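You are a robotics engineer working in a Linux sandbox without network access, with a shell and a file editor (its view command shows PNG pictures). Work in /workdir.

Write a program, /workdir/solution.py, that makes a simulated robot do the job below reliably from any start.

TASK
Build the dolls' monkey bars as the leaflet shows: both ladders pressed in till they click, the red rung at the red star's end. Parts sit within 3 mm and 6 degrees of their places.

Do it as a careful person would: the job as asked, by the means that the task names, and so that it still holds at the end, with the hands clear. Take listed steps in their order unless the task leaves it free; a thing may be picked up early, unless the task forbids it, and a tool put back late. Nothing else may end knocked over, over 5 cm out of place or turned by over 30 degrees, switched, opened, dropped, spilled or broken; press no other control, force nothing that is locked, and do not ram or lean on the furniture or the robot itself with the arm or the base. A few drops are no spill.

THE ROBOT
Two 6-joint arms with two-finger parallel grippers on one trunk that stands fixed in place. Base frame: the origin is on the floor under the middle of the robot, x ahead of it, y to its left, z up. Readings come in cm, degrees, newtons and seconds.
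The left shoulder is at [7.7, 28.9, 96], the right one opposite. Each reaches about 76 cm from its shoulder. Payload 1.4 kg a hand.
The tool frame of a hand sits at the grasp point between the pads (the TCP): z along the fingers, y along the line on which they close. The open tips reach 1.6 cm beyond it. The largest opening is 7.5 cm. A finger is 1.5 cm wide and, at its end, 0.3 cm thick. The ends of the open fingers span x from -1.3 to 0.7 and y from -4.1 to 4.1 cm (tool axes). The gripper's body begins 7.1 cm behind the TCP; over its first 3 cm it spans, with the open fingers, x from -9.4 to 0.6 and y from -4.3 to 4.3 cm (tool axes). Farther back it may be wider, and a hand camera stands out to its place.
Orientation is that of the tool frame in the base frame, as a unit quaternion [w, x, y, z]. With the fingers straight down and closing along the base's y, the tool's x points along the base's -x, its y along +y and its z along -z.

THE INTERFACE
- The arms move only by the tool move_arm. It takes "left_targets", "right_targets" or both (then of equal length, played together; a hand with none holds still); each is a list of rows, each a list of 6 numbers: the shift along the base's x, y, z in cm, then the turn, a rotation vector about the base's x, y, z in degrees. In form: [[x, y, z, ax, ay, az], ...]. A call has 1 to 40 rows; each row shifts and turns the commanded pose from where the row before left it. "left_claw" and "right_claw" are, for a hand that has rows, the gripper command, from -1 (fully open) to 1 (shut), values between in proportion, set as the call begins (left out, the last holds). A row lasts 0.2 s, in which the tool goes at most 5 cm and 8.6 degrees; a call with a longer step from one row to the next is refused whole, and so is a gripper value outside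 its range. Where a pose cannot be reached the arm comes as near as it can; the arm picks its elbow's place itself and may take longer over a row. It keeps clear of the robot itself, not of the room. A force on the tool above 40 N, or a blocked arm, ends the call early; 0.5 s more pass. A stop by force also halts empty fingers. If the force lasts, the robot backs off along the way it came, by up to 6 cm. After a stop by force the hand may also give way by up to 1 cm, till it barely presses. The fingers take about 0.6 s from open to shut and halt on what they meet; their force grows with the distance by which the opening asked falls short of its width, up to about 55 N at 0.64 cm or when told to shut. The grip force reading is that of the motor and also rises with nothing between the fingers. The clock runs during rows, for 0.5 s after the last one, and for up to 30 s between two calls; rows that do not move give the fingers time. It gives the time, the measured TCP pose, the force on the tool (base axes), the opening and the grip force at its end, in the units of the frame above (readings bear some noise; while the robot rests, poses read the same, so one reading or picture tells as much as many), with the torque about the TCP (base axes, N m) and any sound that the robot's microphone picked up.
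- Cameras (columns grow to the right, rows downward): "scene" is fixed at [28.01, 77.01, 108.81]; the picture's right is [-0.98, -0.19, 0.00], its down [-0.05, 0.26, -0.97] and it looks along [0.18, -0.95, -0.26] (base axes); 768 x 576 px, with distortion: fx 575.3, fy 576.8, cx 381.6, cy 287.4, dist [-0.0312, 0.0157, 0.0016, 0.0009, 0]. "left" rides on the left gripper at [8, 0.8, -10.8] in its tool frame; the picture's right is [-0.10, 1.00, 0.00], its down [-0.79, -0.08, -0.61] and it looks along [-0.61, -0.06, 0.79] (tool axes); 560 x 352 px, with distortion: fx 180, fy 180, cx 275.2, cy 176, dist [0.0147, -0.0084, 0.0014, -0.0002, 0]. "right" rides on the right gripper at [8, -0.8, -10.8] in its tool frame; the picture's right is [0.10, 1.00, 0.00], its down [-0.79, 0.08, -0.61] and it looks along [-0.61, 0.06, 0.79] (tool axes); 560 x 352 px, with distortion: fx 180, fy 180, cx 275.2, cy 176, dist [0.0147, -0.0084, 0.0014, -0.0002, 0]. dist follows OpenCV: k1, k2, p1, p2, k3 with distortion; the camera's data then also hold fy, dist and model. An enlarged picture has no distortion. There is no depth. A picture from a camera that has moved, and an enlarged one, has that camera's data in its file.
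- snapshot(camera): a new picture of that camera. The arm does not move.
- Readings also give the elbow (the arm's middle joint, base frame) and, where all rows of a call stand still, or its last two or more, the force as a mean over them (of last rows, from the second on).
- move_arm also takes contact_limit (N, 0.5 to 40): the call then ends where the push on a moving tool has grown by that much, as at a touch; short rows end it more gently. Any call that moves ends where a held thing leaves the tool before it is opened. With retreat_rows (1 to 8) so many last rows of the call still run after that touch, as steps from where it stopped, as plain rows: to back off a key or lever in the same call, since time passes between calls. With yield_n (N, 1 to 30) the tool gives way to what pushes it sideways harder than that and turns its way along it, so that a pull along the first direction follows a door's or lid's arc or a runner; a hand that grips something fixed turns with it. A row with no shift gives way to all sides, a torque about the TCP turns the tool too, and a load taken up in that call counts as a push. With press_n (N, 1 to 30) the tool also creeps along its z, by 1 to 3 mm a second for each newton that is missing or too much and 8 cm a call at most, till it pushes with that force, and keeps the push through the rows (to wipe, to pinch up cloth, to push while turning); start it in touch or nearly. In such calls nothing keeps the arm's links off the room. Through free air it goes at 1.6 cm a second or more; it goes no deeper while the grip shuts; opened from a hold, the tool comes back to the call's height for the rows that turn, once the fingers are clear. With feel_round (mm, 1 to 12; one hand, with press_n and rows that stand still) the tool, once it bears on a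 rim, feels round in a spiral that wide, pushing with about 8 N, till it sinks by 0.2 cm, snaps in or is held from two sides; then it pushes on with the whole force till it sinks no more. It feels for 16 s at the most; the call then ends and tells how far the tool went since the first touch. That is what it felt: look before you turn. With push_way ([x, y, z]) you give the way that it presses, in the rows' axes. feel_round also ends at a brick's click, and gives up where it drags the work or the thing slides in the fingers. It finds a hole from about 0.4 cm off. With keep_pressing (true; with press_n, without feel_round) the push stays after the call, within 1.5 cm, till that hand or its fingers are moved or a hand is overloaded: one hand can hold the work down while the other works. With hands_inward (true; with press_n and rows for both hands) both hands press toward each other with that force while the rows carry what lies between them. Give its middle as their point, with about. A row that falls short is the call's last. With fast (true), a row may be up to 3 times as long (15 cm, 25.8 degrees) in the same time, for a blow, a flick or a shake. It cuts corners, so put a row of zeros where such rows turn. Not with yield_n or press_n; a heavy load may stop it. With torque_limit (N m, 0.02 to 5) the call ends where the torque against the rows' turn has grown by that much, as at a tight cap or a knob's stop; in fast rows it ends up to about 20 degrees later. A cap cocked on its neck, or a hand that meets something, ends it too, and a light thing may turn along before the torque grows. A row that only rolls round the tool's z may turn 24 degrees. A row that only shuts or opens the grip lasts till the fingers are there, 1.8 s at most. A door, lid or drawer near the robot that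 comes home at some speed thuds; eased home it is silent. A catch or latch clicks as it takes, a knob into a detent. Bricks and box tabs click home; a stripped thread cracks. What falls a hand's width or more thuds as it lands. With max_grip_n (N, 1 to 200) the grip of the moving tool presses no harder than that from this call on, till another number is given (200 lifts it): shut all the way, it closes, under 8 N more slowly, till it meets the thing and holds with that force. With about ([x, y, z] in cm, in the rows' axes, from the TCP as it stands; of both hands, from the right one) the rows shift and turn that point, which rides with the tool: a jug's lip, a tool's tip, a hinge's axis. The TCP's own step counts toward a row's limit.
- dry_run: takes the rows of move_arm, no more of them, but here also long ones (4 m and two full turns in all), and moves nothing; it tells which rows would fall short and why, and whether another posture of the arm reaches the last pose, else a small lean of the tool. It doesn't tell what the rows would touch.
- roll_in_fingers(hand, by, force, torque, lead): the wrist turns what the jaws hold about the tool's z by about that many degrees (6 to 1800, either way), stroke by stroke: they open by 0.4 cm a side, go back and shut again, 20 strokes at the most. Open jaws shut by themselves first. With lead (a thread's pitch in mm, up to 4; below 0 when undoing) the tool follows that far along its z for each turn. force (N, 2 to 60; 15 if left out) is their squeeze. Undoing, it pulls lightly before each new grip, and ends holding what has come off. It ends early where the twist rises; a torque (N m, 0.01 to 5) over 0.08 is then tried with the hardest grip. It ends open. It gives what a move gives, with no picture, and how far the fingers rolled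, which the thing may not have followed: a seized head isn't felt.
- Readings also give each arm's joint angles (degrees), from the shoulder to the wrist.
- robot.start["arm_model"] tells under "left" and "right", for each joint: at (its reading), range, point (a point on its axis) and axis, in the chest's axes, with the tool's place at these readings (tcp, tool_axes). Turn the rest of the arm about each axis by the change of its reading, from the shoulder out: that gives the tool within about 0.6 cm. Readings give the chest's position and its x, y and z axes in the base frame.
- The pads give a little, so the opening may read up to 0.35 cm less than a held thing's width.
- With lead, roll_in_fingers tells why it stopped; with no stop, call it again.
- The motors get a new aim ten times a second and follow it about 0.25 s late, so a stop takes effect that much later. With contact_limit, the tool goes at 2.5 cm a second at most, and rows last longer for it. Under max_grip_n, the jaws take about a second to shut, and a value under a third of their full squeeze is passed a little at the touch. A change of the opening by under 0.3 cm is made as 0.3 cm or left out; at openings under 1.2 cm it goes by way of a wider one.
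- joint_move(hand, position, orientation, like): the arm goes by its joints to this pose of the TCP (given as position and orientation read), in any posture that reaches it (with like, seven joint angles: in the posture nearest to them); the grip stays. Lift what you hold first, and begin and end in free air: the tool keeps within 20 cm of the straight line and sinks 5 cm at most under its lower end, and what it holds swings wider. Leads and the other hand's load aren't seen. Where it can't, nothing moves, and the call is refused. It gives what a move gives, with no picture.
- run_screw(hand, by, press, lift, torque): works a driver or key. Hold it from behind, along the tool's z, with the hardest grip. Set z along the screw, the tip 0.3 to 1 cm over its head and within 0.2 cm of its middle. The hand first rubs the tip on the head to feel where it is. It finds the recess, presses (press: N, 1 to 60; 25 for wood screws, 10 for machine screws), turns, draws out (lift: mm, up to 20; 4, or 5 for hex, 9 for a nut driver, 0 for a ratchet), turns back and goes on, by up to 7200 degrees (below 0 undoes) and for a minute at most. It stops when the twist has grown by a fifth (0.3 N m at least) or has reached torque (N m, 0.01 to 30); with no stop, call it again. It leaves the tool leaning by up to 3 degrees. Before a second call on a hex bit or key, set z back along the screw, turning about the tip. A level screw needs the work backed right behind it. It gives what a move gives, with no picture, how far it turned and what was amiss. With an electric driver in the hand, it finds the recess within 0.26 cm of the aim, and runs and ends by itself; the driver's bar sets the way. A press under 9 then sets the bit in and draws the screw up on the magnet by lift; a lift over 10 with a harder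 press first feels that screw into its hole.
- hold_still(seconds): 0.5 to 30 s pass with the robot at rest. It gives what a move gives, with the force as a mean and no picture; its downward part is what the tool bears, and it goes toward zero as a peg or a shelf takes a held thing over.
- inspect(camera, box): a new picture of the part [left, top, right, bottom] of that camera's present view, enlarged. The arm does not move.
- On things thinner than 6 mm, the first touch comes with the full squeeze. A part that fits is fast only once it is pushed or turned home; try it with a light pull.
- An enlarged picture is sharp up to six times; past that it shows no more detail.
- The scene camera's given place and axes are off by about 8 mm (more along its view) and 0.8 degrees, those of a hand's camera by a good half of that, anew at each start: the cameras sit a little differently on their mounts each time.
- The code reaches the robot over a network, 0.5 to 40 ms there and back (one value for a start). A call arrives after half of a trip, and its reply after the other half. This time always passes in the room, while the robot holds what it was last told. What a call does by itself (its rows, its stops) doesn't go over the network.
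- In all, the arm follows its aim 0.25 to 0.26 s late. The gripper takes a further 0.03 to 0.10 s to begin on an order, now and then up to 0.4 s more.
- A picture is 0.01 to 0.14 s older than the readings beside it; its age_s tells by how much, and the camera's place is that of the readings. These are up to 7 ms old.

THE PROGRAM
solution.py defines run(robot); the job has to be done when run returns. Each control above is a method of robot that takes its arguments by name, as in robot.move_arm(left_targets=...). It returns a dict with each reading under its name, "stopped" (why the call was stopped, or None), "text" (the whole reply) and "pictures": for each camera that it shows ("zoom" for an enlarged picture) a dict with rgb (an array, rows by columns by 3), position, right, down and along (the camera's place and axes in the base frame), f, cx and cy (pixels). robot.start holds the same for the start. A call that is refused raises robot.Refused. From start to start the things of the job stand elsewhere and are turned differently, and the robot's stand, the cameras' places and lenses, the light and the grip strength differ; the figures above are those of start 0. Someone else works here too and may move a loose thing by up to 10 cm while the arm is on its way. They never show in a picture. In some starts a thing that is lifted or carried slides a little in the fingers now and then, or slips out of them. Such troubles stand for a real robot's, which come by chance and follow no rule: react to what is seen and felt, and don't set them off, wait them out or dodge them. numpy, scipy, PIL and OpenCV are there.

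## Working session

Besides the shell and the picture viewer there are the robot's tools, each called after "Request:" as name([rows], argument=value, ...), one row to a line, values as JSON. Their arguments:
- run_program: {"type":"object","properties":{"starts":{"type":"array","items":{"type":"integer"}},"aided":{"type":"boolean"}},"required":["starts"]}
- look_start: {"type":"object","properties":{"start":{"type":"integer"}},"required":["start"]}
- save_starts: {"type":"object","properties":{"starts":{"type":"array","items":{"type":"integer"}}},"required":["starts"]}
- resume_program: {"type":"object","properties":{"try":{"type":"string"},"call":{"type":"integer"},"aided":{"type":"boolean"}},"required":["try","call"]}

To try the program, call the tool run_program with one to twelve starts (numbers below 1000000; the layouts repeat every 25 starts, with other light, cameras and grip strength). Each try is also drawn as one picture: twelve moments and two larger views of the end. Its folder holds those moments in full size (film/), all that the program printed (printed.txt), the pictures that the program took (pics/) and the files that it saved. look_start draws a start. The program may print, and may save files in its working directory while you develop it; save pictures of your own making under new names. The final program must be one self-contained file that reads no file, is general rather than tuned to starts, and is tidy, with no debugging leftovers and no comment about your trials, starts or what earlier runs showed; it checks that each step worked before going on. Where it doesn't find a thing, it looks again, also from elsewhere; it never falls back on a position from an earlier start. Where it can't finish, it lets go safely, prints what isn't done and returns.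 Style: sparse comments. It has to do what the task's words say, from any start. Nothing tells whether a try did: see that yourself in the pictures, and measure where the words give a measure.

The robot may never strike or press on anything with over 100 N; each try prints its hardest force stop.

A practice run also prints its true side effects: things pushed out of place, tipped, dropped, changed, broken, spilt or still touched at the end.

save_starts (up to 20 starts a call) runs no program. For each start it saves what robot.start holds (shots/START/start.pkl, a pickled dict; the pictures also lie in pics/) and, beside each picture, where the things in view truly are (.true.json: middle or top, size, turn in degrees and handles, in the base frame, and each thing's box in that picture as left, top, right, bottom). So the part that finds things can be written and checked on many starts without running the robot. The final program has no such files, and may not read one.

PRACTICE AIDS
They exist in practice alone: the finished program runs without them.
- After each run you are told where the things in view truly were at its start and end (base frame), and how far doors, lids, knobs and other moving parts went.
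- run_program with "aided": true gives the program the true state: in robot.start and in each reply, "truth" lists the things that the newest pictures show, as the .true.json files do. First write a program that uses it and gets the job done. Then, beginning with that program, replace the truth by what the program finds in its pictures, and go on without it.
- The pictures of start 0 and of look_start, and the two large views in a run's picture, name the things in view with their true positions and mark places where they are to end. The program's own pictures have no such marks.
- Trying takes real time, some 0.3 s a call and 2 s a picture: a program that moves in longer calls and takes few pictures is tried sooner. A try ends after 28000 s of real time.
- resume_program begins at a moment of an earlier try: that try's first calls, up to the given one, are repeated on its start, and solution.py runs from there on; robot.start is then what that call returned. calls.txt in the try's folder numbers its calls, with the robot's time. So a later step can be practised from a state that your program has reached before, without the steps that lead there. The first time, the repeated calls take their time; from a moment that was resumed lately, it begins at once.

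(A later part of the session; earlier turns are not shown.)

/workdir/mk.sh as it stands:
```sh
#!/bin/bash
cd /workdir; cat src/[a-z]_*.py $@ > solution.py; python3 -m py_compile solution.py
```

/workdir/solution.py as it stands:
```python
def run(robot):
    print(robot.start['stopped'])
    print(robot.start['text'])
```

Request:
resume_program(try="034_start106", call=215)

```text
start 106: the program ran to its end; ended at 255 s after 0 calls; force stops 0; side effects: mb rail0 is still touched; picture: runs/036_start106/film.png
truly, at the start (base frame, cm): notched rail middle [68.2, 28.2, 74.9], turned -116.0 degrees; notched rail middle [28.7, 10.0, 74.9], turned 85.0 degrees; red rung middle [43.7, -22.0, 75.6], turned -85.0 degrees; orange rung middle [42.6, -9.0, 75.6], turned -85.0 degrees; yellow rung middle [44.1, -26.6, 75.6], turned -85.0 degrees; green rung middle [43.0, -13.4, 75.6], turned -85.0 degrees; blue rung middle [43.4, -17.8, 75.6], turned -85.0 degrees; end ladder middle [47.0, 26.7, 82.6], turned -79.0 degrees; end ladder middle [48.4, 20.0, 82.6], turned -79.0 degrees; rung holder middle [43.4, -17.7, 75.0], turned -85.0 degrees; tower roof middle [50.3, 53.5, 76.9], turned -93.0 degrees; ladder holder middle [47.7, 23.3, 74.9], turned -79.0 degrees; tower post middle [62.0, 50.0, 79.2], turned -90.0 degrees; tower post middle [62.0, 56.0, 79.2], turned -90.0 degrees; tower post middle [67.6, 50.0, 79.2], turned -90.0 degrees; post holder middle [64.8, 53.0, 74.8], turned -90.0 degrees
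truly, at the end (base frame, cm): notched rail middle [68.3, 28.3, 74.9], turned -116.0 degrees; notched rail middle [28.7, 10.0, 74.9], turned 85.0 degrees; red rung middle [43.7, -22.0, 75.6], turned -85.0 degrees; orange rung middle [42.6, -9.0, 75.6], turned -85.0 degrees; yellow rung middle [44.1, -26.6, 75.6], turned -85.0 degrees; green rung middle [43.0, -13.4, 75.6], turned -85.0 degrees; blue rung middle [43.4, -17.8, 75.6], turned -85.0 degrees; end ladder middle [56.8, 10.2, 83.2], turned -90.0 degrees; end ladder middle [56.8, -10.2, 83.2], turned -90.0 degrees; ladder holder middle [47.5, 22.9, 74.9], turned -79.0 degrees; tower post middle [67.6, 50.0, 79.2], turned -90.0 degrees; tower post middle [62.0, 50.0, 79.2], turned -90.0 degrees; post holder middle [64.8, 53.0, 74.8], turned -90.0 degrees; tower post middle [67.6, 56.0, 79.2], turned -90.0 degrees; tower post middle [62.0, 56.0, 79.2], turned -90.0 degrees; tower roof middle [50.3, 53.5, 76.9], turned -93.0 degrees
None
t: 255.2
left_position: [68.46, 29.66, 77.28]
left_orientation: [0.413, 0.24, 0.877, -0.048]
left_wrist_force: [-3.7, -0.2, 0.8]
left_mean force: [-3.64, -0.06, 1.36]
left_wrist_torque: [0.0, -0.05, -0.02]
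left_gripper_width: 2.5
left_grip_force: 49.8
left_joint angles: [-2.9, 62.7, 0.0, 68.4, 2.5, 71.5, -25.5]
left_elbow: [31.39, 31.3, 108.09]
right_position: [46.68, 11.01, 88.04]
right_orientation: [0.633, 0.029, 0.773, 0.027]
right_wrist_force: [1.9, 2.9, -1.4]
right_mean force: [1.95, 2.6, -1.26]
right_wrist_torque: [-0.03, 0.04, 0.06]
right_gripper_width: 3.39
right_grip_force: 0.2
right_joint angles: [58.1, 46.8, 0.0, 95.9, -32.1, 146.2, 21.9]
right_elbow: [17.2, -11.9, 114.1]
left joints allow a turn about the tool's z of: [90.0, -140.0]
chest position: [0.01, 0.02, 96.0]
chest axes: [[1.0, 0.0, 0.0], [0.0, 1.0, 0.0], [0.0, 0.0, 1.0]]
```

Request:
resume_program(try="034_start106", call=202)

```text
start 106: the program ran to its end; ended at 236 s after 0 calls; force stops 0; side effects: mb ladder0 is still touched; picture: runs/037_start106/film.png
truly, at the start (base frame, cm): notched rail middle [68.2, 28.2, 74.9], turned -116.0 degrees; notched rail middle [28.7, 10.0, 74.9], turned 85.0 degrees; red rung middle [43.7, -22.0, 75.6], turned -85.0 degrees; orange rung middle [42.6, -9.0, 75.6], turned -85.0 degrees; yellow rung middle [44.1, -26.6, 75.6], turned -85.0 degrees; green rung middle [43.0, -13.4, 75.6], turned -85.0 degrees; blue rung middle [43.4, -17.8, 75.6], turned -85.0 degrees; end ladder middle [47.0, 26.7, 82.6], turned -79.0 degrees; end ladder middle [48.4, 20.0, 82.6], turned -79.0 degrees; rung holder middle [43.4, -17.7, 75.0], turned -85.0 degrees; tower roof middle [50.3, 53.5, 76.9], turned -93.0 degrees; ladder holder middle [47.7, 23.3, 74.9], turned -79.0 degrees; tower post middle [62.0, 50.0, 79.2], turned -90.0 degrees; tower post middle [62.0, 56.0, 79.2], turned -90.0 degrees; tower post middle [67.6, 50.0, 79.2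], turned -90.0 degrees; post holder middle [64.8, 53.0, 74.8], turned -90.0 degrees
truly, at the end (base frame, cm): notched rail middle [68.2, 28.2, 74.9], turned -116.0 degrees; notched rail middle [28.7, 10.0, 74.9], turned 85.0 degrees; red rung middle [43.7, -22.0, 75.6], turned -85.0 degrees; orange rung middle [42.6, -9.0, 75.6], turned -85.0 degrees; yellow rung middle [44.1, -26.6, 75.6], turned -85.0 degrees; green rung middle [43.0, -13.4, 75.6], turned -85.0 degrees; blue rung middle [43.4, -17.8, 75.6], turned -85.0 degrees; end ladder middle [56.8, 10.2, 83.2], turned -90.0 degrees; end ladder middle [56.8, -10.2, 83.2], turned -90.0 degrees; ladder holder middle [47.5, 22.9, 74.9], turned -79.0 degrees; tower post middle [62.0, 50.0, 79.2], turned -90.0 degrees; monkey bars leaflet middle [77.3, -7.8, 87.3], turned -96.0 degrees; tower post middle [67.6, 50.0, 79.2], turned -90.0 degrees; tower roof middle [50.3, 53.5, 76.9], turned -93.0 degrees; post holder middle [64.8, 53.0, 74.8], turned -90.0 degrees; rung holder middle [43.4, -17.7, 75.0], turned -85.0 degrees
None
t: 235.6
left_position: [55.81, 24.71, 84.29]
left_orientation: [0.351, 0.662, 0.585, -0.31]
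left_wrist_force: [-3.6, -1.5, 0.1]
left_wrist_torque: [0.04, 0.0, 0.0]
left_gripper_width: 0.31
left_grip_force: 0.1
left_joint angles: [-7.0, 64.5, 0.0, 45.8, 79.7, 34.8, -109.3]
left_elbow: [31.58, 33.1, 107.39]
right_position: [54.32, 10.97, 84.96]
right_orientation: [0.633, 0.016, 0.774, 0.029]
right_wrist_force: [-1.2, -0.8, 21.8]
right_wrist_torque: [-0.28, 0.08, -0.03]
right_gripper_width: 1.09
right_grip_force: 49.8
right_joint angles: [50.7, 58.9, 0.0, 81.2, -32.9, 137.9, 16.7]
right_elbow: [21.6, -10.99, 109.71]
right joints allow a turn about the tool's z of: [100.0, -140.0]
chest position: [-0.03, 0.01, 96.0]
chest axes: [[1.0, 0.0, 0.0004], [0.0, 1.0, 0.0001], [-0.0004, -0.0001, 1.0]]
heard: snap
```

```bash
cd /workdir && grep -n "^PUSHES\|^FLEX\|^LOCKED" exp/final_034.py; grep -n "def push" -A28 exp/final_034.py; grep -n "def send\|def play\|move_arm" exp/final_034.py; grep -h "stops so" -r runs/*/printed.txt | head -3
```

```text
1740:FLEX, NEAR, LEAD_IN, LOCKED = 0.08, 0.3, 0.35, 0.05
1741:PUSHES = (2, 3.5, 5.5, 8, 11, 14, 17, 20, 22.5, 25, 27)
762:    def push(self, T, point, force):
763-        """Loads the joints' springs so that a point of the tool, held at pose T, bears on its work with this force."""
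764-        q = self.kin.inverse(T)
765-        torque = np.degrees(lever(T[:3, :3] @ point) @ self.kin.jacobian(q)).T @ force / 100
766-        self.send([q - self.offsets + torque / STIFFNESS + FRICTION * np.tanh(torque / 0.2)], 1.5)
767-
768-    def grip(self, opening):
769-        self.send([self.command], **{self.hand + '_claw': 1 - 2 * opening / FULL_OPENING})
770-
771-    def camera(self):
772-        return Body(None, self.T @ self.mount, CAMERA_PLAY)
773-
774-    def picture(self, camera, points=None, margin=1.0):
775-        """An undistorted view, enlarged to these points."""
776-        size = np.array(self.lens['rgb'].shape[1::-1])
777-        low, high = np.zeros(2), size
778-        if points is not None:
779-            c = apply(inv(camera.T), points)
780-            depth = np.maximum(c[:, 2:], 2)
781-            uv = c[:, :2] / depth * self.lens['f'] + [self.lens['cx'], self.lens['cy']]
782-            rim = margin * self.lens['f'] / depth
783-            low, high = np.clip((uv - rim).min(0), 0, size), np.clip((uv + rim).max(0), 0, size)
784-            half = size / 2 * max(((high - low) / size).max(), 1 / 6)
785-            middle = np.clip((low + high) / 2, half, size - half)
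786-            low, high = middle - half, middle + half
787-        reply = self.rig.robot.inspect(camera=self.hand, box=[int(round(v)) for v in (*low, *high)])
788-        self.rig.listen(reply)
789-        view = View(reply['pictures']['zoom'], camera, self.tones)
790-        view.hide([p for arm in self.rig.arms for p in arm.pieces(arm is self)])
347:def play(shifts, turns):
708:    def send(self, commands, speed=3.5, **options):
821:            reply = self.robot.move_arm(**rows)
```

```bash
cd /workdir && sed -n 690,761p exp/final_034.py; sed -n 792,850p exp/final_034.py; grep -n "except Setback" -B6 -A6 exp/final_034.py; awk 'NR>=236 {printf "%s:%s(%.1f) ", $1,substr($4,1,1),$2-p} {p=$2}' runs/034_start106/calls.txt | fold -w 200
```

```text
        """The arm's balls with those of the part it holds."""
        q = self.q if q is None else q
        load = [placed(self.kin.forward(q) @ self.hold, self.load.balls)] if self.load else []
        return np.vstack([self.balls(q)] + load)

    def squared_hold(self):
        """The held part's pose in the hand, turned to lie flat on the pads."""
        return pose(R=rot(np.degrees(np.cross(self.hold[:3, :3] @ self.grasp.T[:3, 1], EY)))) @ self.hold

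    def empty(self):
        return self.opening < self.grasp.width - 0.5

    def pieces(self, own_camera):
        """Convex pieces of the arm that hide things from a camera."""
        hand = finger_pieces(self.opening, ((0, 3), (2, 4), (3, 5))) + [block((-9.6, 1), (-4.7, 4.7), (-10.5, -6.7), 0.1)]
        big = [b for b in self.balls()[:-6 if own_camera else None] if b[3] > 1.7]
        return [apply(self.T, p) for p in hand] + [b[:3] + b[3] * BALL for b in big]

    def send(self, commands, speed=3.5, **options):
        """Plays a path of motor commands as rows that start and end gently."""
        dense = [self.command]
        for command in commands:
            dense += list(np.linspace(dense[-1], command, int(np.abs(command - dense[-1]).max() / 2) + 2)[1:])
        poses = [self.drive.forward(q) for q in dense]
        steps = [max(np.array(apart(a, b)) / [speed, 2 * speed]) + 1e-9 for a, b in zip(poses, poses[1:])]
        way = np.r_[0, np.cumsum(steps)]
        count = math.ceil(way[-1]) + (2 if way[-1] > 0.7 else 0)
        pace = np.minimum(1, np.minimum(np.arange(count) + 1, count - np.arange(count)) * 0.35)
        marks = np.r_[0, np.cumsum(pace)] / pace.sum() * way[-1]
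        stations = np.column_stack([np.interp(marks, way, joint) for joint in np.transpose(dense)])
        poses = [self.drive.forward(q) for q in stations]
        rows = [gap(a, b).tolist() for a, b in zip(poses, poses[1:])] + [[0.0] * 6]
        self.command = commands[-1]
        for first in range(0, len(rows), 40):
            stopped = self.rig.move(**{self.hand + '_targets': rows[first:first + 40]}, **options)
            if stopped:
                self.command = self.encoders
                raise Setback(stopped)

    def travel(self, path, speed=3.5):
        lead, self.drift = self.lag[(path[-1] > ([self.q] + path)[-2]).astype(int), JOINTS], np.eye(4)
        self.send([q - self.offsets for q in path[:-1]] + [path[-1] - self.offsets + lead], speed)

    def follow(self, path, speed=1.5, least=SLIP * 0.7):
        """Goes through nearby postures, aiming beyond them by what friction is expected to take."""
        before, last = self.motors, path[-1] - self.q
        way, moving = (last > 0).astype(int), np.abs(last) > least
        self.send([np.where(moving, q - self.offsets + self.lag[way, JOINTS], self.command) for q in path], speed)
        stuck = np.abs(self.motors - before) < SLIP / 2
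        change = 0.6 * (self.command - self.motors - self.lag[way, JOINTS]) + stuck * np.sign(last) * (SLIP + BACKLASH) / 2
        self.lag[way, JOINTS] += moving * change
        self.lag = np.clip(self.lag, [-2 * FRICTION - 0.3, -FRICTION / 2], [FRICTION / 2, 2 * FRICTION + 0.3])

    def line(self, T, speed=1.5):
        start, way = self.T, gap(self.T, T)
        count = math.ceil(max(np.linalg.norm(way[:3]), np.linalg.norm(way[3:]) / 3, 0.1))
        path = [self.q] + [self.posture(moved(start, way * (k + 1) / count), 1.0) for k in range(count)]
        if any(q is None for q in path):
            raise Setback('a straight move is out of reach')
        self.follow(path, speed)

    def settle(self, T, points, leeway, tries=6):
        """Nudges single joints till the tool's points are within leeway (sideways, in height, in turn) of pose T."""
        for _ in range(tries):
            now = self.T
            weights = np.vstack([lever(now[:3, :3] @ p) / np.array(leeway)[[0, 0, 1], None] for p in points]
                                + [np.eye(6)[3:] / leeway[2]])
            error = weights @ gap(now, T)
            if np.abs(error).max() < 1:
                return
            self.follow([self.q + best_nudge(weights @ self.kin.jacobian(self.q), error)], least=0)


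    def looking(self, eye, target, roll=0.0):
        """Tool pose that puts the camera at eye, with the target in the free part of its picture."""
        sight = np.asarray(target, float) - eye
        R = reaching((0, 0, 0), heading(sight), angle(sight, -EZ) - 19)[:3, :3]
        R = rot(unit(sight) * roll) @ R
        return pose(eye - R @ self.mount[:3, 3], R)


def best_nudge(A, error):
    """The joint steps that best take up an error, given that each joint that moves also slips at random."""
    scatter, options = (np.linalg.norm(A, axis=0) * SLIP) ** 2, []
    for used in list(itertools.product((0, 1), repeat=6))[1:]:
        B = A * used
        step = np.linalg.solve(B.T @ B + 0.3 * np.eye(6), B.T @ error)
        options.append((np.sum((error - B @ step) ** 2) + scatter @ used + 0.3 * step @ step, tuple(step)))
    return np.array(min(options)[1])


class Rig:
    def __init__(self, robot):
        self.robot, self.clicked = robot, False
        self.arms = [Arm(self, hand) for hand in HANDS]

    def other(self, arm):
        return self.arms[arm is self.arms[0]]

    def move(self, **rows):
        try:
            reply = self.robot.move_arm(**rows)
        except self.robot.Refused as refusal:
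            return str(refusal)
        for arm in self.arms:
            arm.read(reply)
        self.listen(reply)
        return reply['stopped']

    def listen(self, reply):
        self.clicked |= any(word in str(reply.get('heard')) for word in ('snap', 'click'))


# ---------------------------------------------------------------- keeping clear

class Obstacles:
    """Oriented boxes, each given as a pose with low and high corners."""

    def __init__(self, boxes):
        self.R = np.hstack([T[:3, :3] for T, _ in boxes])
        self.centres = np.array([T[:3, 3] @ T[:3, :3] + np.mean(box, 0) for T, box in boxes])
        self.halves = np.array([np.ptp(box, axis=0) / 2 for _, box in boxes])

    def room(self, balls):
        """The least distance that the balls keep, beyond the room they need."""
        d = np.abs((balls[:, :3] @ self.R).reshape(len(balls), -1, 3) - self.centres) - self.halves
        distance = np.linalg.norm(np.maximum(d, 0), axis=-1) + np.minimum(d.max(-1), 0)
        return (distance.min(1) - balls[:, 3] - balls[:, 4]).min()


def room_between(a, b):
1759-                if not world.places:
1760-                    world.survey()
1761-                elif place:
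1762-                    self.advance(place)
1763-                elif self.inspect():
1764-                    return
1765:            except Setback as setback:
1766-                print(f'{place.name if place else "looking"}: {setback}')
1767-                self.setbacks[place] += 1
1768-                self.back_off()
1769-
1770-    def advance(self, place):
1771-        """Makes the next transfer toward filling a place."""
--
1907-            most = (8 if on_rim else PUSHES[-1]) if arm.grasp.firm else part.force * (not on_rim)
1908-            if (self.rig.clicked if part.clicks else height < 0.2) or harder > most:
1909-                break
1910-            force = harder
1911-            try:
1912-                arm.push(tool, point, -force * (EZ + 0.6 * on_rim * unit(aside)))
1913:            except Setback:
1914-                break
1915-        if force:
1916-            arm.push(tool, point, np.zeros(3))
1917-
1918-    def insert(self, transfer):
1919-        """Brings the held part home, lifting it and aiming anew where it has caught on the rim."""
--
1999-                    self.world.lose(arm.load)
2000-                    arm.load = arm.grasp = None
2001-                if arm.load:
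2002-                    arm.line(raised(arm.T, arm.load.entry + 1))
2003-                elif arm.grasp:
2004-                    self.release(arm)
2005:            except Setback:
2006-                arm.grasp = arm.grasp if arm.load else None
2007-
2008-    def inspect(self):
2009-        """Checks the finished build from both sides."""
2010-        world = self.world
2011-        world.face_build()
--
2022-    def finish(self):
2023-        for arm in self.rig.arms:
2024-            try:
2025-                if arm.load:
2026-                    self.let_go(arm)
2027-                self.world.park(arm)
2028:            except Setback as setback:
2029-                print(f'the {arm.hand} arm is not parked: {setback}')
2030-        missing = [place.name for place in self.world.places if place.part is None]
2031-        if not self.world.places:
2032-            print('Not done: nothing was built.')
2033-        elif missing:
2034-            print(f'Not done: {", ".join(missing)}.')
236:m(1.5) 237:m(1.1) 238:m(0.9) 239:m(0.9) 240:m(0.9) 241:m(1.0) 242:i(0.0) 243:i(0.0) 244:i(0.0) 245:i(0.1) 246:i(0.0) 247:i(0.0) 248:m(1.3) 249:m(0.9) 250:m(0.9) 251:m(0.9) 252:m(1.0) 253:m(0.9) 25
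4:m(1.5) 255:m(1.5) 256:m(1.5) 257:m(1.6) 258:m(1.2) 259:m(0.9) 260:i(0.0) 261:i(0.0) 262:i(0.1) 263:i(0.0) 264:i(0.0) 265:i(0.1) 266:m(1.2) 267:m(1.7) 268:m(1.3) 269:m(1.8) 270:i(0.0) 271:i(0.0) 272:
m(1.4) 273:m(3.6) 274:i(0.0) 275:m(1.6) 276:i(0.0) 277:m(1.9) 278:i(0.0) 279:m(1.5) 280:m(0.9) 281:m(0.9) 282:m(1.0) 283:m(0.9) 284:m(0.9) 285:m(1.7) 286:m(1.4) 287:m(0.9) 288:m(0.9) 289:m(1.2) 290:m(
1.7) 291:m(1.5) 292:i(0.0) 293:m(4.3) 294:m(4.5) 295:m(4.0) 296:i(0.0) 297:i(0.1) 298:i(0.0) 299:i(0.0) 300:i(0.0) 301:i(0.1) 302:m(3.4) 303:i(0.0) 304:i(0.1) 305:i(0.0) 306:i(0.0) 307:i(0.1) 308:i(0.
0) 309:m(2.9) 310:m(0.9) 311:m(1.0) 312:m(0.9) 313:m(0.9) 314:m(0.9) 315:m(1.4) 316:m(0.9) 317:m(1.5) 318:i(0.0) 319:i(0.1) 320:i(0.0) 321:i(0.0) 322:i(0.1) 323:m(1.9) 324:m(1.6) 325:m(1.7) 326:i(0.0)
 327:i(0.0) 328:m(1.2) 329:m(4.3) 330:i(0.0) 331:m(1.6) 332:i(0.0) 333:m(1.6) 334:i(0.1) 335:m(1.0) 336:m(0.9) 337:m(0.9) 338:m(0.9) 339:m(1.0) 340:m(0.9) 341:m(1.5) 342:m(1.2) 343:m(1.5) 344:m(1.5) 3
45:i(0.0) 346:m(4.0) 347:m(5.4) 348:m(3.6) 349:i(0.0) 350:i(0.1) 351:m(1.7) 352:i(0.0) 353:i(0.0) 354:m(1.6) 355:m(1.3) 356:m(0.9) 357:m(1.0) 358:m(0.9) 359:m(0.9) 360:m(1.3) 361:m(1.0) 362:i(0.0) 363
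:i(0.0) 364:m(1.4) 365:m(1.5) 366:m(1.8) 367:i(0.0) 368:i(0.1) 369:m(1.4) 370:m(4.6) 371:m(4.2) 372:i(0.1) 373:m(1.7) 374:i(0.0) 375:m(1.1) 376:m(0.9) 377:m(0.9) 378:m(1.0) 379:m(1.5) 380:m(0.9) 381:m
(1.1) 382:m(1.6) 383:m(1.5) 384:i(0.0) 385:m(4.0) 386:m(3.3) 387:i(0.0) 388:i(0.1) 389:m(1.7) 390:i(0.0) 391:i(0.0) 392:m(1.8) 393:m(0.9) 394:i(0.0) 395:i(0.1) 396:m(1.7) 397:m(0.9) 398:m(0.9) 399:m(1
.0) 400:m(0.9) 401:m(1.5) 402:m(1.5) 403:i(0.1) 404:i(0.0) 405:m(1.8) 406:m(1.8) 407:m(1.7) 408:i(0.0) 409:i(0.0) 410:m(1.2) 411:m(2.7) 412:i(0.1) 413:m(1.5) 414:i(0.0) 415:m(1.8) 416:i(0.0) 417:m(1.0
) 418:m(1.0) 419:m(0.9) 420:m(0.9) 421:m(0.9) 422:m(1.0) 423:m(1.5) 424:m(0.9) 425:m(1.1) 426:m(1.6) 427:m(1.5) 428:i(0.0) 429:m(4.0) 430:m(5.0) 431:m(3.7) 432:i(0.1) 433:i(0.0) 434:m(2.3) 435:i(0.0) 
436:i(0.1) 437:m(1.5) 438:m(1.4) 439:m(0.9) 440:m(1.5) 441:m(1.4) 442:i(0.0) 443:i(0.0) 444:m(3.2) 445:m(1.7) 446:m(2.0) 447:i(0.0) 448:i(0.0) 449:m(3.6) 450:m(2.7) 451:i(0.0) 452:m(1.6) 453:i(0.0) 45
4:m(1.8) 455:i(0.0) 456:m(1.0) 457:m(0.9) 458:m(1.0) 459:m(0.9) 460:m(0.9) 461:m(1.0) 462:m(1.5) 463:m(0.9) 464:m(0.9) 465:m(1.0) 466:m(1.1) 467:m(1.5) 468:m(1.6) 469:i(0.0) 470:m(3.2) 471:i(0.0) 472:
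i(0.0) 473:m(2.7) 474:i(0.1) 475:i(0.0) 476:m(1.7) 477:m(1.4) 478:m(0.9) 479:m(0.9) 480:m(1.6) 481:m(0.9) 482:i(0.0) 483:i(0.0) 484:m(2.2) 485:m(1.8) 486:m(1.7) 487:i(0.0) 488:i(0.0) 489:m(2.1) 490:m(
2.7) 491:i(0.0) 492:m(1.6) 493:i(0.0) 494:m(1.8) 495:i(0.1) 496:m(1.8) 497:m(0.9) 498:m(0.9) 499:m(1.0) 500:m(0.9) 501:m(0.9) 502:m(1.5) 503:m(1.2) 504:m(1.5) 505:m(1.5) 506:i(0.1) 507:m(3.2) 508:i(0.
1) 509:i(0.0) 510:m(1.9) 511:i(0.0) 512:i(0.0) 513:m(1.9) 514:m(1.4) 515:m(1.3) 516:m(1.5) 517:m(1.6) 518:i(0.0) 519:i(0.0) 520:m(3.0) 521:m(1.5) 522:m(1.8) 523:i(0.0) 524:i(0.0) 525:m(3.4) 526:m(2.5)
 527:i(0.0) 528:i(0.1) 529:i(0.7) 530:i(0.0) 531:i(0.4) 532:i(0.0) 533:i(0.3) 534:i(0.0) 535:i(0.3) 536:i(0.1) 537:i(0.3) 538:i(0.0) 539:i(0.3) 540:i(0.1) 541:m(3.6) 542:m(3.1) 
```

Request:
resume_program(try="034_start106", call=542)

```text
start 106: the program ran to its end; ended at 603 s after 0 calls; force stops 0; side effects: none; picture: runs/038_start106/film.png
truly, at the start (base frame, cm): notched rail middle [68.2, 28.2, 74.9], turned -116.0 degrees; notched rail middle [28.7, 10.0, 74.9], turned 85.0 degrees; red rung middle [43.7, -22.0, 75.6], turned -85.0 degrees; orange rung middle [42.6, -9.0, 75.6], turned -85.0 degrees; yellow rung middle [44.1, -26.6, 75.6], turned -85.0 degrees; green rung middle [43.0, -13.4, 75.6], turned -85.0 degrees; blue rung middle [43.4, -17.8, 75.6], turned -85.0 degrees; end ladder middle [47.0, 26.7, 82.6], turned -79.0 degrees; end ladder middle [48.4, 20.0, 82.6], turned -79.0 degrees; rung holder middle [43.4, -17.7, 75.0], turned -85.0 degrees; tower roof middle [50.3, 53.5, 76.9], turned -93.0 degrees; ladder holder middle [47.7, 23.3, 74.9], turned -79.0 degrees; tower post middle [62.0, 50.0, 79.2], turned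 -90.0 degrees; tower post middle [62.0, 56.0, 79.2], turned -90.0 degrees; tower post middle [67.6, 50.0, 79.2], turned -90.0 degrees; post holder middle [64.8, 53.0, 74.8], turned -90.0 degrees
truly, at the end (base frame, cm): notched rail middle [59.8, 0.0, 90.1], turned -90.0 degrees; notched rail middle [53.8, 0.0, 90.1], turned 90.0 degrees; red rung middle [56.9, 6.8, 90.4], turned 89.0 degrees; orange rung middle [30.8, 8.0, 74.6], turned -111.0 degrees; yellow rung middle [46.6, -10.0, 76.2], turned -121.0 degrees; green rung middle [47.4, -4.6, 75.8], turned 151.0 degrees; blue rung middle [45.8, 0.6, 75.7], turned -132.0 degrees; end ladder middle [56.8, 10.2, 83.2], turned -90.0 degrees; end ladder middle [56.8, -10.2, 83.2], turned -90.0 degrees; ladder holder middle [47.5, 22.9, 74.9], turned -79.0 degrees; tower roof middle [50.3, 53.5, 76.9], turned -93.0 degrees; tower post middle [62.0, 50.0, 79.2], turned -90.0 degrees; tower post middle [62.0, 56.0, 79.2], turned -90.0 degrees
None
t: 603.1
left_position: [26.89, 37.74, 98.1]
left_orientation: [0.071, 0.058, 0.994, 0.059]
left_wrist_force: [1.7, 0.2, 0.5]
left_wrist_torque: [-0.03, -0.03, -0.02]
left_gripper_width: 2.54
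left_grip_force: 0.1
left_joint angles: [-13.3, -11.1, 0.0, 113.9, 67.4, 94.1, -20.4]
left_elbow: [2.98, 29.3, 121.89]
right_position: [28.09, -35.78, 101.03]
right_orientation: [0.122, 0.008, 0.992, -0.015]
right_wrist_force: [2.2, 0.4, 0.9]
right_wrist_torque: [0.0, -0.01, 0.03]
right_gripper_width: 2.5
right_grip_force: 0.1
right_joint angles: [-13.4, -12.7, 0.0, 108.1, 70.5, 88.5, -12.3]
right_elbow: [2.3, -29.09, 121.81]
right joints allow a turn about the tool's z of: [140.0, -110.0]
chest position: [0.01, 0.02, 96.0]
chest axes: [[1.0, 0.0, 0.0], [0.0, 1.0, 0.0], [0.0, 0.0, 1.0]]
```

Request:
resume_program(try="034_start106", call=257)

```text
start 106: the program ran to its end; ended at 294 s after 0 calls; force stops 0; side effects: mb rail0 is still touched; mb rail0 does not stay where it was left; picture: runs/039_start106/film.png
truly, at the start (base frame, cm): notched rail middle [68.2, 28.2, 74.9], turned -116.0 degrees; notched rail middle [28.7, 10.0, 74.9], turned 85.0 degrees; red rung middle [43.7, -22.0, 75.6], turned -85.0 degrees; orange rung middle [42.6, -9.0, 75.6], turned -85.0 degrees; yellow rung middle [44.1, -26.6, 75.6], turned -85.0 degrees; green rung middle [43.0, -13.4, 75.6], turned -85.0 degrees; blue rung middle [43.4, -17.8, 75.6], turned -85.0 degrees; end ladder middle [47.0, 26.7, 82.6], turned -79.0 degrees; end ladder middle [48.4, 20.0, 82.6], turned -79.0 degrees; rung holder middle [43.4, -17.7, 75.0], turned -85.0 degrees; tower roof middle [50.3, 53.5, 76.9], turned -93.0 degrees; ladder holder middle [47.7, 23.3, 74.9], turned -79.0 degrees; tower post middle [62.0, 50.0, 79.2], turned -90.0 degrees; tower post middle [62.0, 56.0, 79.2], turned -90.0 degrees; tower post middle [67.6, 50.0, 79.2], turned -90.0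 degrees; post holder middle [64.8, 53.0, 74.8], turned -90.0 degrees
truly, at the end (base frame, cm): notched rail middle [59.8, 0.0, 91.8], turned -90.0 degrees; notched rail middle [28.7, 10.0, 74.9], turned 85.0 degrees; red rung middle [43.7, -22.0, 75.6], turned -85.0 degrees; orange rung middle [42.6, -9.0, 75.6], turned -85.0 degrees; yellow rung middle [44.1, -26.6, 75.6], turned -85.0 degrees; green rung middle [43.0, -13.4, 75.6], turned -85.0 degrees; blue rung middle [43.4, -17.8, 75.6], turned -85.0 degrees; end ladder middle [56.8, 10.2, 83.2], turned -90.0 degrees; end ladder middle [56.8, -10.2, 83.2], turned -90.0 degrees; monkey bars leaflet middle [77.3, -7.8, 87.3], turned -96.0 degrees; rung holder middle [43.4, -17.7, 75.0], turned -85.0 degrees; ladder holder middle [47.5, 22.9, 74.9], turned -79.0 degrees
None
t: 293.7
left_position: [58.49, 0.59, 94.54]
left_orientation: [0.433, 0.011, 0.901, 0.003]
left_wrist_force: [-3.1, 2.5, 5.2]
left_wrist_torque: [-0.44, 0.0, -0.33]
left_gripper_width: 2.54
left_grip_force: 50.4
left_joint angles: [34.9, 46.0, 0.0, 59.6, 28.6, 116.4, 22.3]
left_elbow: [23.18, 18.0, 114.29]
right_position: [47.41, -9.7, 99.93]
right_orientation: [0.478, -0.28, 0.813, 0.18]
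right_wrist_force: [0.0, 0.1, 0.7]
right_wrist_torque: [-0.04, 0.02, -0.02]
right_gripper_width: 3.39
right_grip_force: 0.1
right_joint angles: [21.0, 3.2, 0.0, 116.5, 0.3, 73.6, -7.6]
right_elbow: [9.2, -28.79, 122.41]
left joints allow a turn about the tool's z of: [70.0, -90.0]
chest position: [0.0, 0.03, 96.0]
chest axes: [[1.0, 0.0, 0.0002], [0.0, 1.0, -0.0001], [-0.0002, 0.0001, 1.0]]
```

Request:
resume_program(try="034_start106", call=149)

```text
start 106: the program ran to its end; ended at 164 s after 0 calls; force stops 0; side effects: mb ladder1 is still touched; picture: runs/040_start106/film.png
truly, at the start (base frame, cm): notched rail middle [68.2, 28.2, 74.9], turned -116.0 degrees; notched rail middle [28.7, 10.0, 74.9], turned 85.0 degrees; red rung middle [43.7, -22.0, 75.6], turned -85.0 degrees; orange rung middle [42.6, -9.0, 75.6], turned -85.0 degrees; yellow rung middle [44.1, -26.6, 75.6], turned -85.0 degrees; green rung middle [43.0, -13.4, 75.6], turned -85.0 degrees; blue rung middle [43.4, -17.8, 75.6], turned -85.0 degrees; end ladder middle [47.0, 26.7, 82.6], turned -79.0 degrees; end ladder middle [48.4, 20.0, 82.6], turned -79.0 degrees; rung holder middle [43.4, -17.7, 75.0], turned -85.0 degrees; tower roof middle [50.3, 53.5, 76.9], turned -93.0 degrees; ladder holder middle [47.7, 23.3, 74.9], turned -79.0 degrees; tower post middle [62.0, 50.0, 79.2], turned -90.0 degrees; tower post middle [62.0, 56.0, 79.2], turned -90.0 degrees; tower post middle [67.6, 50.0, 79.2], turned -90.0 degrees; post holder middle [64.8, 53.0, 74.8], turned -90.0 degrees
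truly, at the end (base frame, cm): notched rail middle [68.2, 28.2, 74.9], turned -116.0 degrees; notched rail middle [28.7, 10.0, 74.9], turned 85.0 degrees; red rung middle [43.7, -22.0, 75.6], turned -85.0 degrees; orange rung middle [42.6, -9.0, 75.6], turned -85.0 degrees; yellow rung middle [44.1, -26.6, 75.6], turned -85.0 degrees; green rung middle [43.0, -13.4, 75.6], turned -85.0 degrees; blue rung middle [43.4, -17.8, 75.6], turned -85.0 degrees; end ladder middle [46.9, 26.5, 82.6], turned -79.0 degrees; end ladder middle [56.8, -10.2, 83.2], turned -90.0 degrees; rung holder middle [43.4, -17.7, 75.0], turned -85.0 degrees; monkey bars leaflet middle [77.3, -7.8, 87.3], turned -96.0 degrees; ladder holder middle [47.6, 23.1, 74.9], turned -79.0 degrees
None
t: 163.6
left_position: [56.12, 3.61, 85.16]
left_orientation: [0.376, 0.647, 0.587, -0.309]
left_wrist_force: [-3.6, 0.8, 0.1]
left_wrist_torque: [-0.04, -0.04, -0.02]
left_gripper_width: 0.31
left_grip_force: 0.1
left_joint angles: [16.6, 54.2, 0.0, 66.5, 31.2, 36.6, -64.6]
left_elbow: [28.38, 23.3, 111.39]
right_position: [54.94, -9.62, 82.74]
right_orientation: [0.526, 0.015, 0.85, 0.024]
right_wrist_force: [-2.4, -0.4, 17.4]
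right_wrist_torque: [-0.16, 0.13, -0.08]
right_gripper_width: 1.09
right_grip_force: 49.8
right_joint angles: [28.7, 37.8, 0.0, 115.3, -34.0, 114.0, 16.4]
right_elbow: [22.0, -21.29, 116.81]
right joints allow a turn about the tool's z of: [100.0, -140.0]
chest position: [-0.02, 0.02, 96.0]
chest axes: [[1.0, 0.0, 0.0004], [0.0, 1.0, -0.0001], [-0.0004, 0.0001, 1.0]]
heard: snap
```

```bash
cd /workdir && ./mk.sh && md5sum solution.py exp/final_034.py && sed -n 1845,1900p solution.py; grep -n "force" solution.py | head -30; ls runs/034_start106/pics | sed -n 95,150p | tr '\n' ' '
```

```text
09917088b1890c1ae0ede0db7093cc6e  solution.py
09917088b1890c1ae0ede0db7093cc6e  exp/final_034.py
            lag = arm.lag.copy()
            arm.line(tool)
            if apply(inv(tool) @ arm.T, FINGERTIPS)[:, 2].min() > 0.5:
                break
            arm.lag = lag
            arm.line(grasp.clear(tool))
        else:
            raise Setback(f'the fingers did not get around the {part.name}')
        arm.settle(tool, FINGERTIPS, (0.12, 0.12, 1.5), 3)
        arm.grip(0)
        if abs(arm.opening - grasp.width + 0.12) > 0.35:
            raise Setback(f'the fingers missed the {part.name}')
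        arm.load, arm.hold, start = part, inv(arm.T) @ tool @ inv(grasp.T), arm.T
        if place and place.entered_by(part):
            return
        for height in (1.2, LIFT):
            arm.line(raised(start, height))
        world.lifted(part)
        if not world.look(arm, part, [apply(arm.T @ arm.hold, part.shape.corners)]) and arm.empty():
            raise Setback(f'the {part.name} did not come along')

    def aim(self, transfer):
        """Looks at the held part and its place with both cameras; returns the tool pose that seats it."""
        _, part, arm, _, _, twin, place = transfer
        goal = place.pose()
        whole = np.vstack([apply(T, part.shape.corners) for T in (goal, arm.T @ arm.hold)])
        if not self.world.look(arm, part, [apply(goal, points) for points in part.details] + [whole], True):
            raise Setback(f'the held {part.name} was not seen')
        return arm.drift @ place.pose() @ twin @ inv(arm.hold)

    def line_up(self, transfer, tool, bias):
        """Brings the held part to just above its place; returns the tool pose that seats it."""
        part, arm = transfer.part, transfer.arm
        for _ in range(5):
            above, keys = moved(tool, bias + part.entry * EZ), apply(arm.hold, part.keys)
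            off = apply(arm.T, keys) - apply(above, keys)
            close = off[:, 2].max() < 1.6 and np.abs(off[:, :2]).max() < 0.7
            there = -0.2 < off[:, 2].min() and off[:, 2].max() < NEAR + 0.3 and np.abs(off[:, :2]).max() < 0.25
            if not there:
                arm.line(raised(above, NEAR if close else 1.0))
            if close:
                arm.settle(raised(above, NEAR), keys, (part.leeway, 0.15, 1.0))
            if there:
                return tool
            tool = self.aim(transfer)
        raise Setback(f'the {part.name} could not be lined up')

    def lower(self, part, arm, tool):
        """Lowers the held part toward this tool pose till it is there or rests on something."""
        lag = arm.lag.copy()
        for height in np.linspace(part.entry, 0, round(part.entry / 0.6) + 1)[1:]:
            arm.line(raised(tool, height))
            if arm.T[2, 3] - tool[2, 3] > max(height + 1.1, part.entry - 0.3):
                break
        arm.lag = lag

665:        self.opening, self.force = float(value('gripper_width')), value('wrist_force')
762:    def push(self, T, point, force):
763:        """Loads the joints' springs so that a point of the tool, held at pose T, bears on its work with this force."""
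765:        torque = np.degrees(lever(T[:3, :3] @ point) @ self.kin.jacobian(q)).T @ force / 100
1163:    drifts outward as it bears down; force, the push that lets it slide in; twins, the poses that serve alike in its
1190:    entry, leeway, short, force, slants, clicks = 1.0, 0.05, 0.16, 6, (-25, 25, -15, 15, 0), True
1215:    entry, leeway, short, force = PEG_TOP - SHOULDER, 0.07, 0.1, 6
1242:    entry, leeway, force = RAIL_HALF - NOTCH_FLOOR, 0.1, 3
1903:        point, force, on_rim = apply(arm.hold, part.keys.mean(0)), 0, aside.any()
1905:            height = arm.T[2, 3] - tool[2, 3] + FLEX * force
1907:            most = (8 if on_rim else PUSHES[-1]) if arm.grasp.firm else part.force * (not on_rim)
1910:            force = harder
1912:                arm.push(tool, point, -force * (EZ + 0.6 * on_rim * unit(aside)))
1915:        if force:
094_zoom.json 094_zoom.png 095_zoom.json 095_zoom.png 096_zoom.json 096_zoom.png 097_zoom.json 097_zoom.png 099_zoom.json 099_zoom.png 100_zoom.json 100_zoom.png 101_zoom.json 101_zoom.png 102_zoom.json 102_zoom.png 103_zoom.json 103_zoom.png 106_zoom.json 106_zoom.png 107_zoom.json 107_zoom.png 111_zoom.json 111_zoom.png 112_zoom.json 112_zoom.png 114_zoom.json 114_zoom.png 115_zoom.json 115_zoom.png 121_zoom.json 121_zoom.png 123_zoom.json 123_zoom.png 125_zoom.json 125_zoom.png 137_zoom.json 137_zoom.png 141_zoom.json 141_zoom.png 142_zoom.json 142_zoom.png 143_zoom.json 143_zoom.png 144_zoom.json 144_zoom.png 146_zoom.json 146_zoom.png 147_zoom.json 147_zoom.png 148_zoom.json 148_zoom.png 149_zoom.json 149_zoom.png 158_zoom.json 158_zoom.png 
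```

```bash
cd /workdir && ls runs/034_start106/pics/*.png | sed 's/.*\///;s/_zoom.png//' | tr '\n' ' '; echo; awk '$4=="inspect"{printf "%s ", $1}' runs/034_start106/calls.txt
```

```text
000_left.png 000_right.png 000_scene.png 006 008 012 014 015 018 019 024 026 030 032 036 038 039 041 043 046 048 050 051 053 054 057 058 060 061 065 066 069 070 072 073 076 077 079 080 086 087 088 089 090 091 092 093 094 095 096 097 099 100 101 102 103 106 107 111 112 114 115 121 123 125 137 141 142 143 144 146 147 148 149 158 159 160 161 182 186 188 197 198 201 202 203 211 212 213 214 241 243 245 251 256 257 258 259 260 261 263 264 265 266 267 268 276 277 278 279 280 281 295 296 297 298 299 300 306 307 310 312 314 329 334 335 336 337 338 339 341 342 343 344 345 346 356 357 358 359 360 365 366 369 371 373 385 389 390 392 393 403 404 408 409 413 416 426 429 430 432 433 437 438 446 447 451 452 455 457 459 472 476 477 479 481 487 488 492 493 496 498 500 515 517 518 520 521 528 529 534 535 538 540 542 553 555 556 558 559 566 567 571 572 575 576 577 578 579 580 581 582 583 584 585 586 587 588 
5 7 10 12 13 15 16 20 22 25 27 30 32 33 35 36 39 40 42 43 45 46 48 49 51 52 55 56 58 59 61 62 64 65 67 68 72 73 74 75 76 77 78 79 80 81 82 83 84 85 86 87 88 90 91 94 95 97 98 102 104 106 116 119 120 121 122 124 125 126 127 135 136 137 138 156 159 161 169 170 172 173 174 182 183 184 185 209 211 213 218 222 223 224 225 226 227 229 230 231 232 233 234 242 243 244 245 246 247 260 261 262 263 264 265 270 271 274 276 278 292 296 297 298 299 300 301 303 304 305 306 307 308 318 319 320 321 322 326 327 330 332 334 345 349 350 352 353 362 363 367 368 372 374 384 387 388 390 391 394 395 403 404 408 409 412 414 416 428 432 433 435 436 442 443 447 448 451 453 455 469 471 472 474 475 482 483 487 488 491 493 495 506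 508 509 511 512 518 519 523 524 527 528 529 530 531 532 533 534 535 536 537 538 539 540 
```

```bash
cd /workdir && python3 - <<'E'
import cv2,numpy as np
ims=[]
for n in (276,278,281,295,297,300,296,298,299):
    im=cv2.imread(f'runs/034_start106/pics/{n}_zoom.png');im=cv2.resize(im,(600,378));cv2.putText(im,str(n),(8,28),0,1,(0,0,255),2);ims.append(im)
cv2.imwrite('v/stop106.png',np.vstack([np.hstack(ims[i:i+3]) for i in (0,3,6)]))
E
```

```text
(no output)
```

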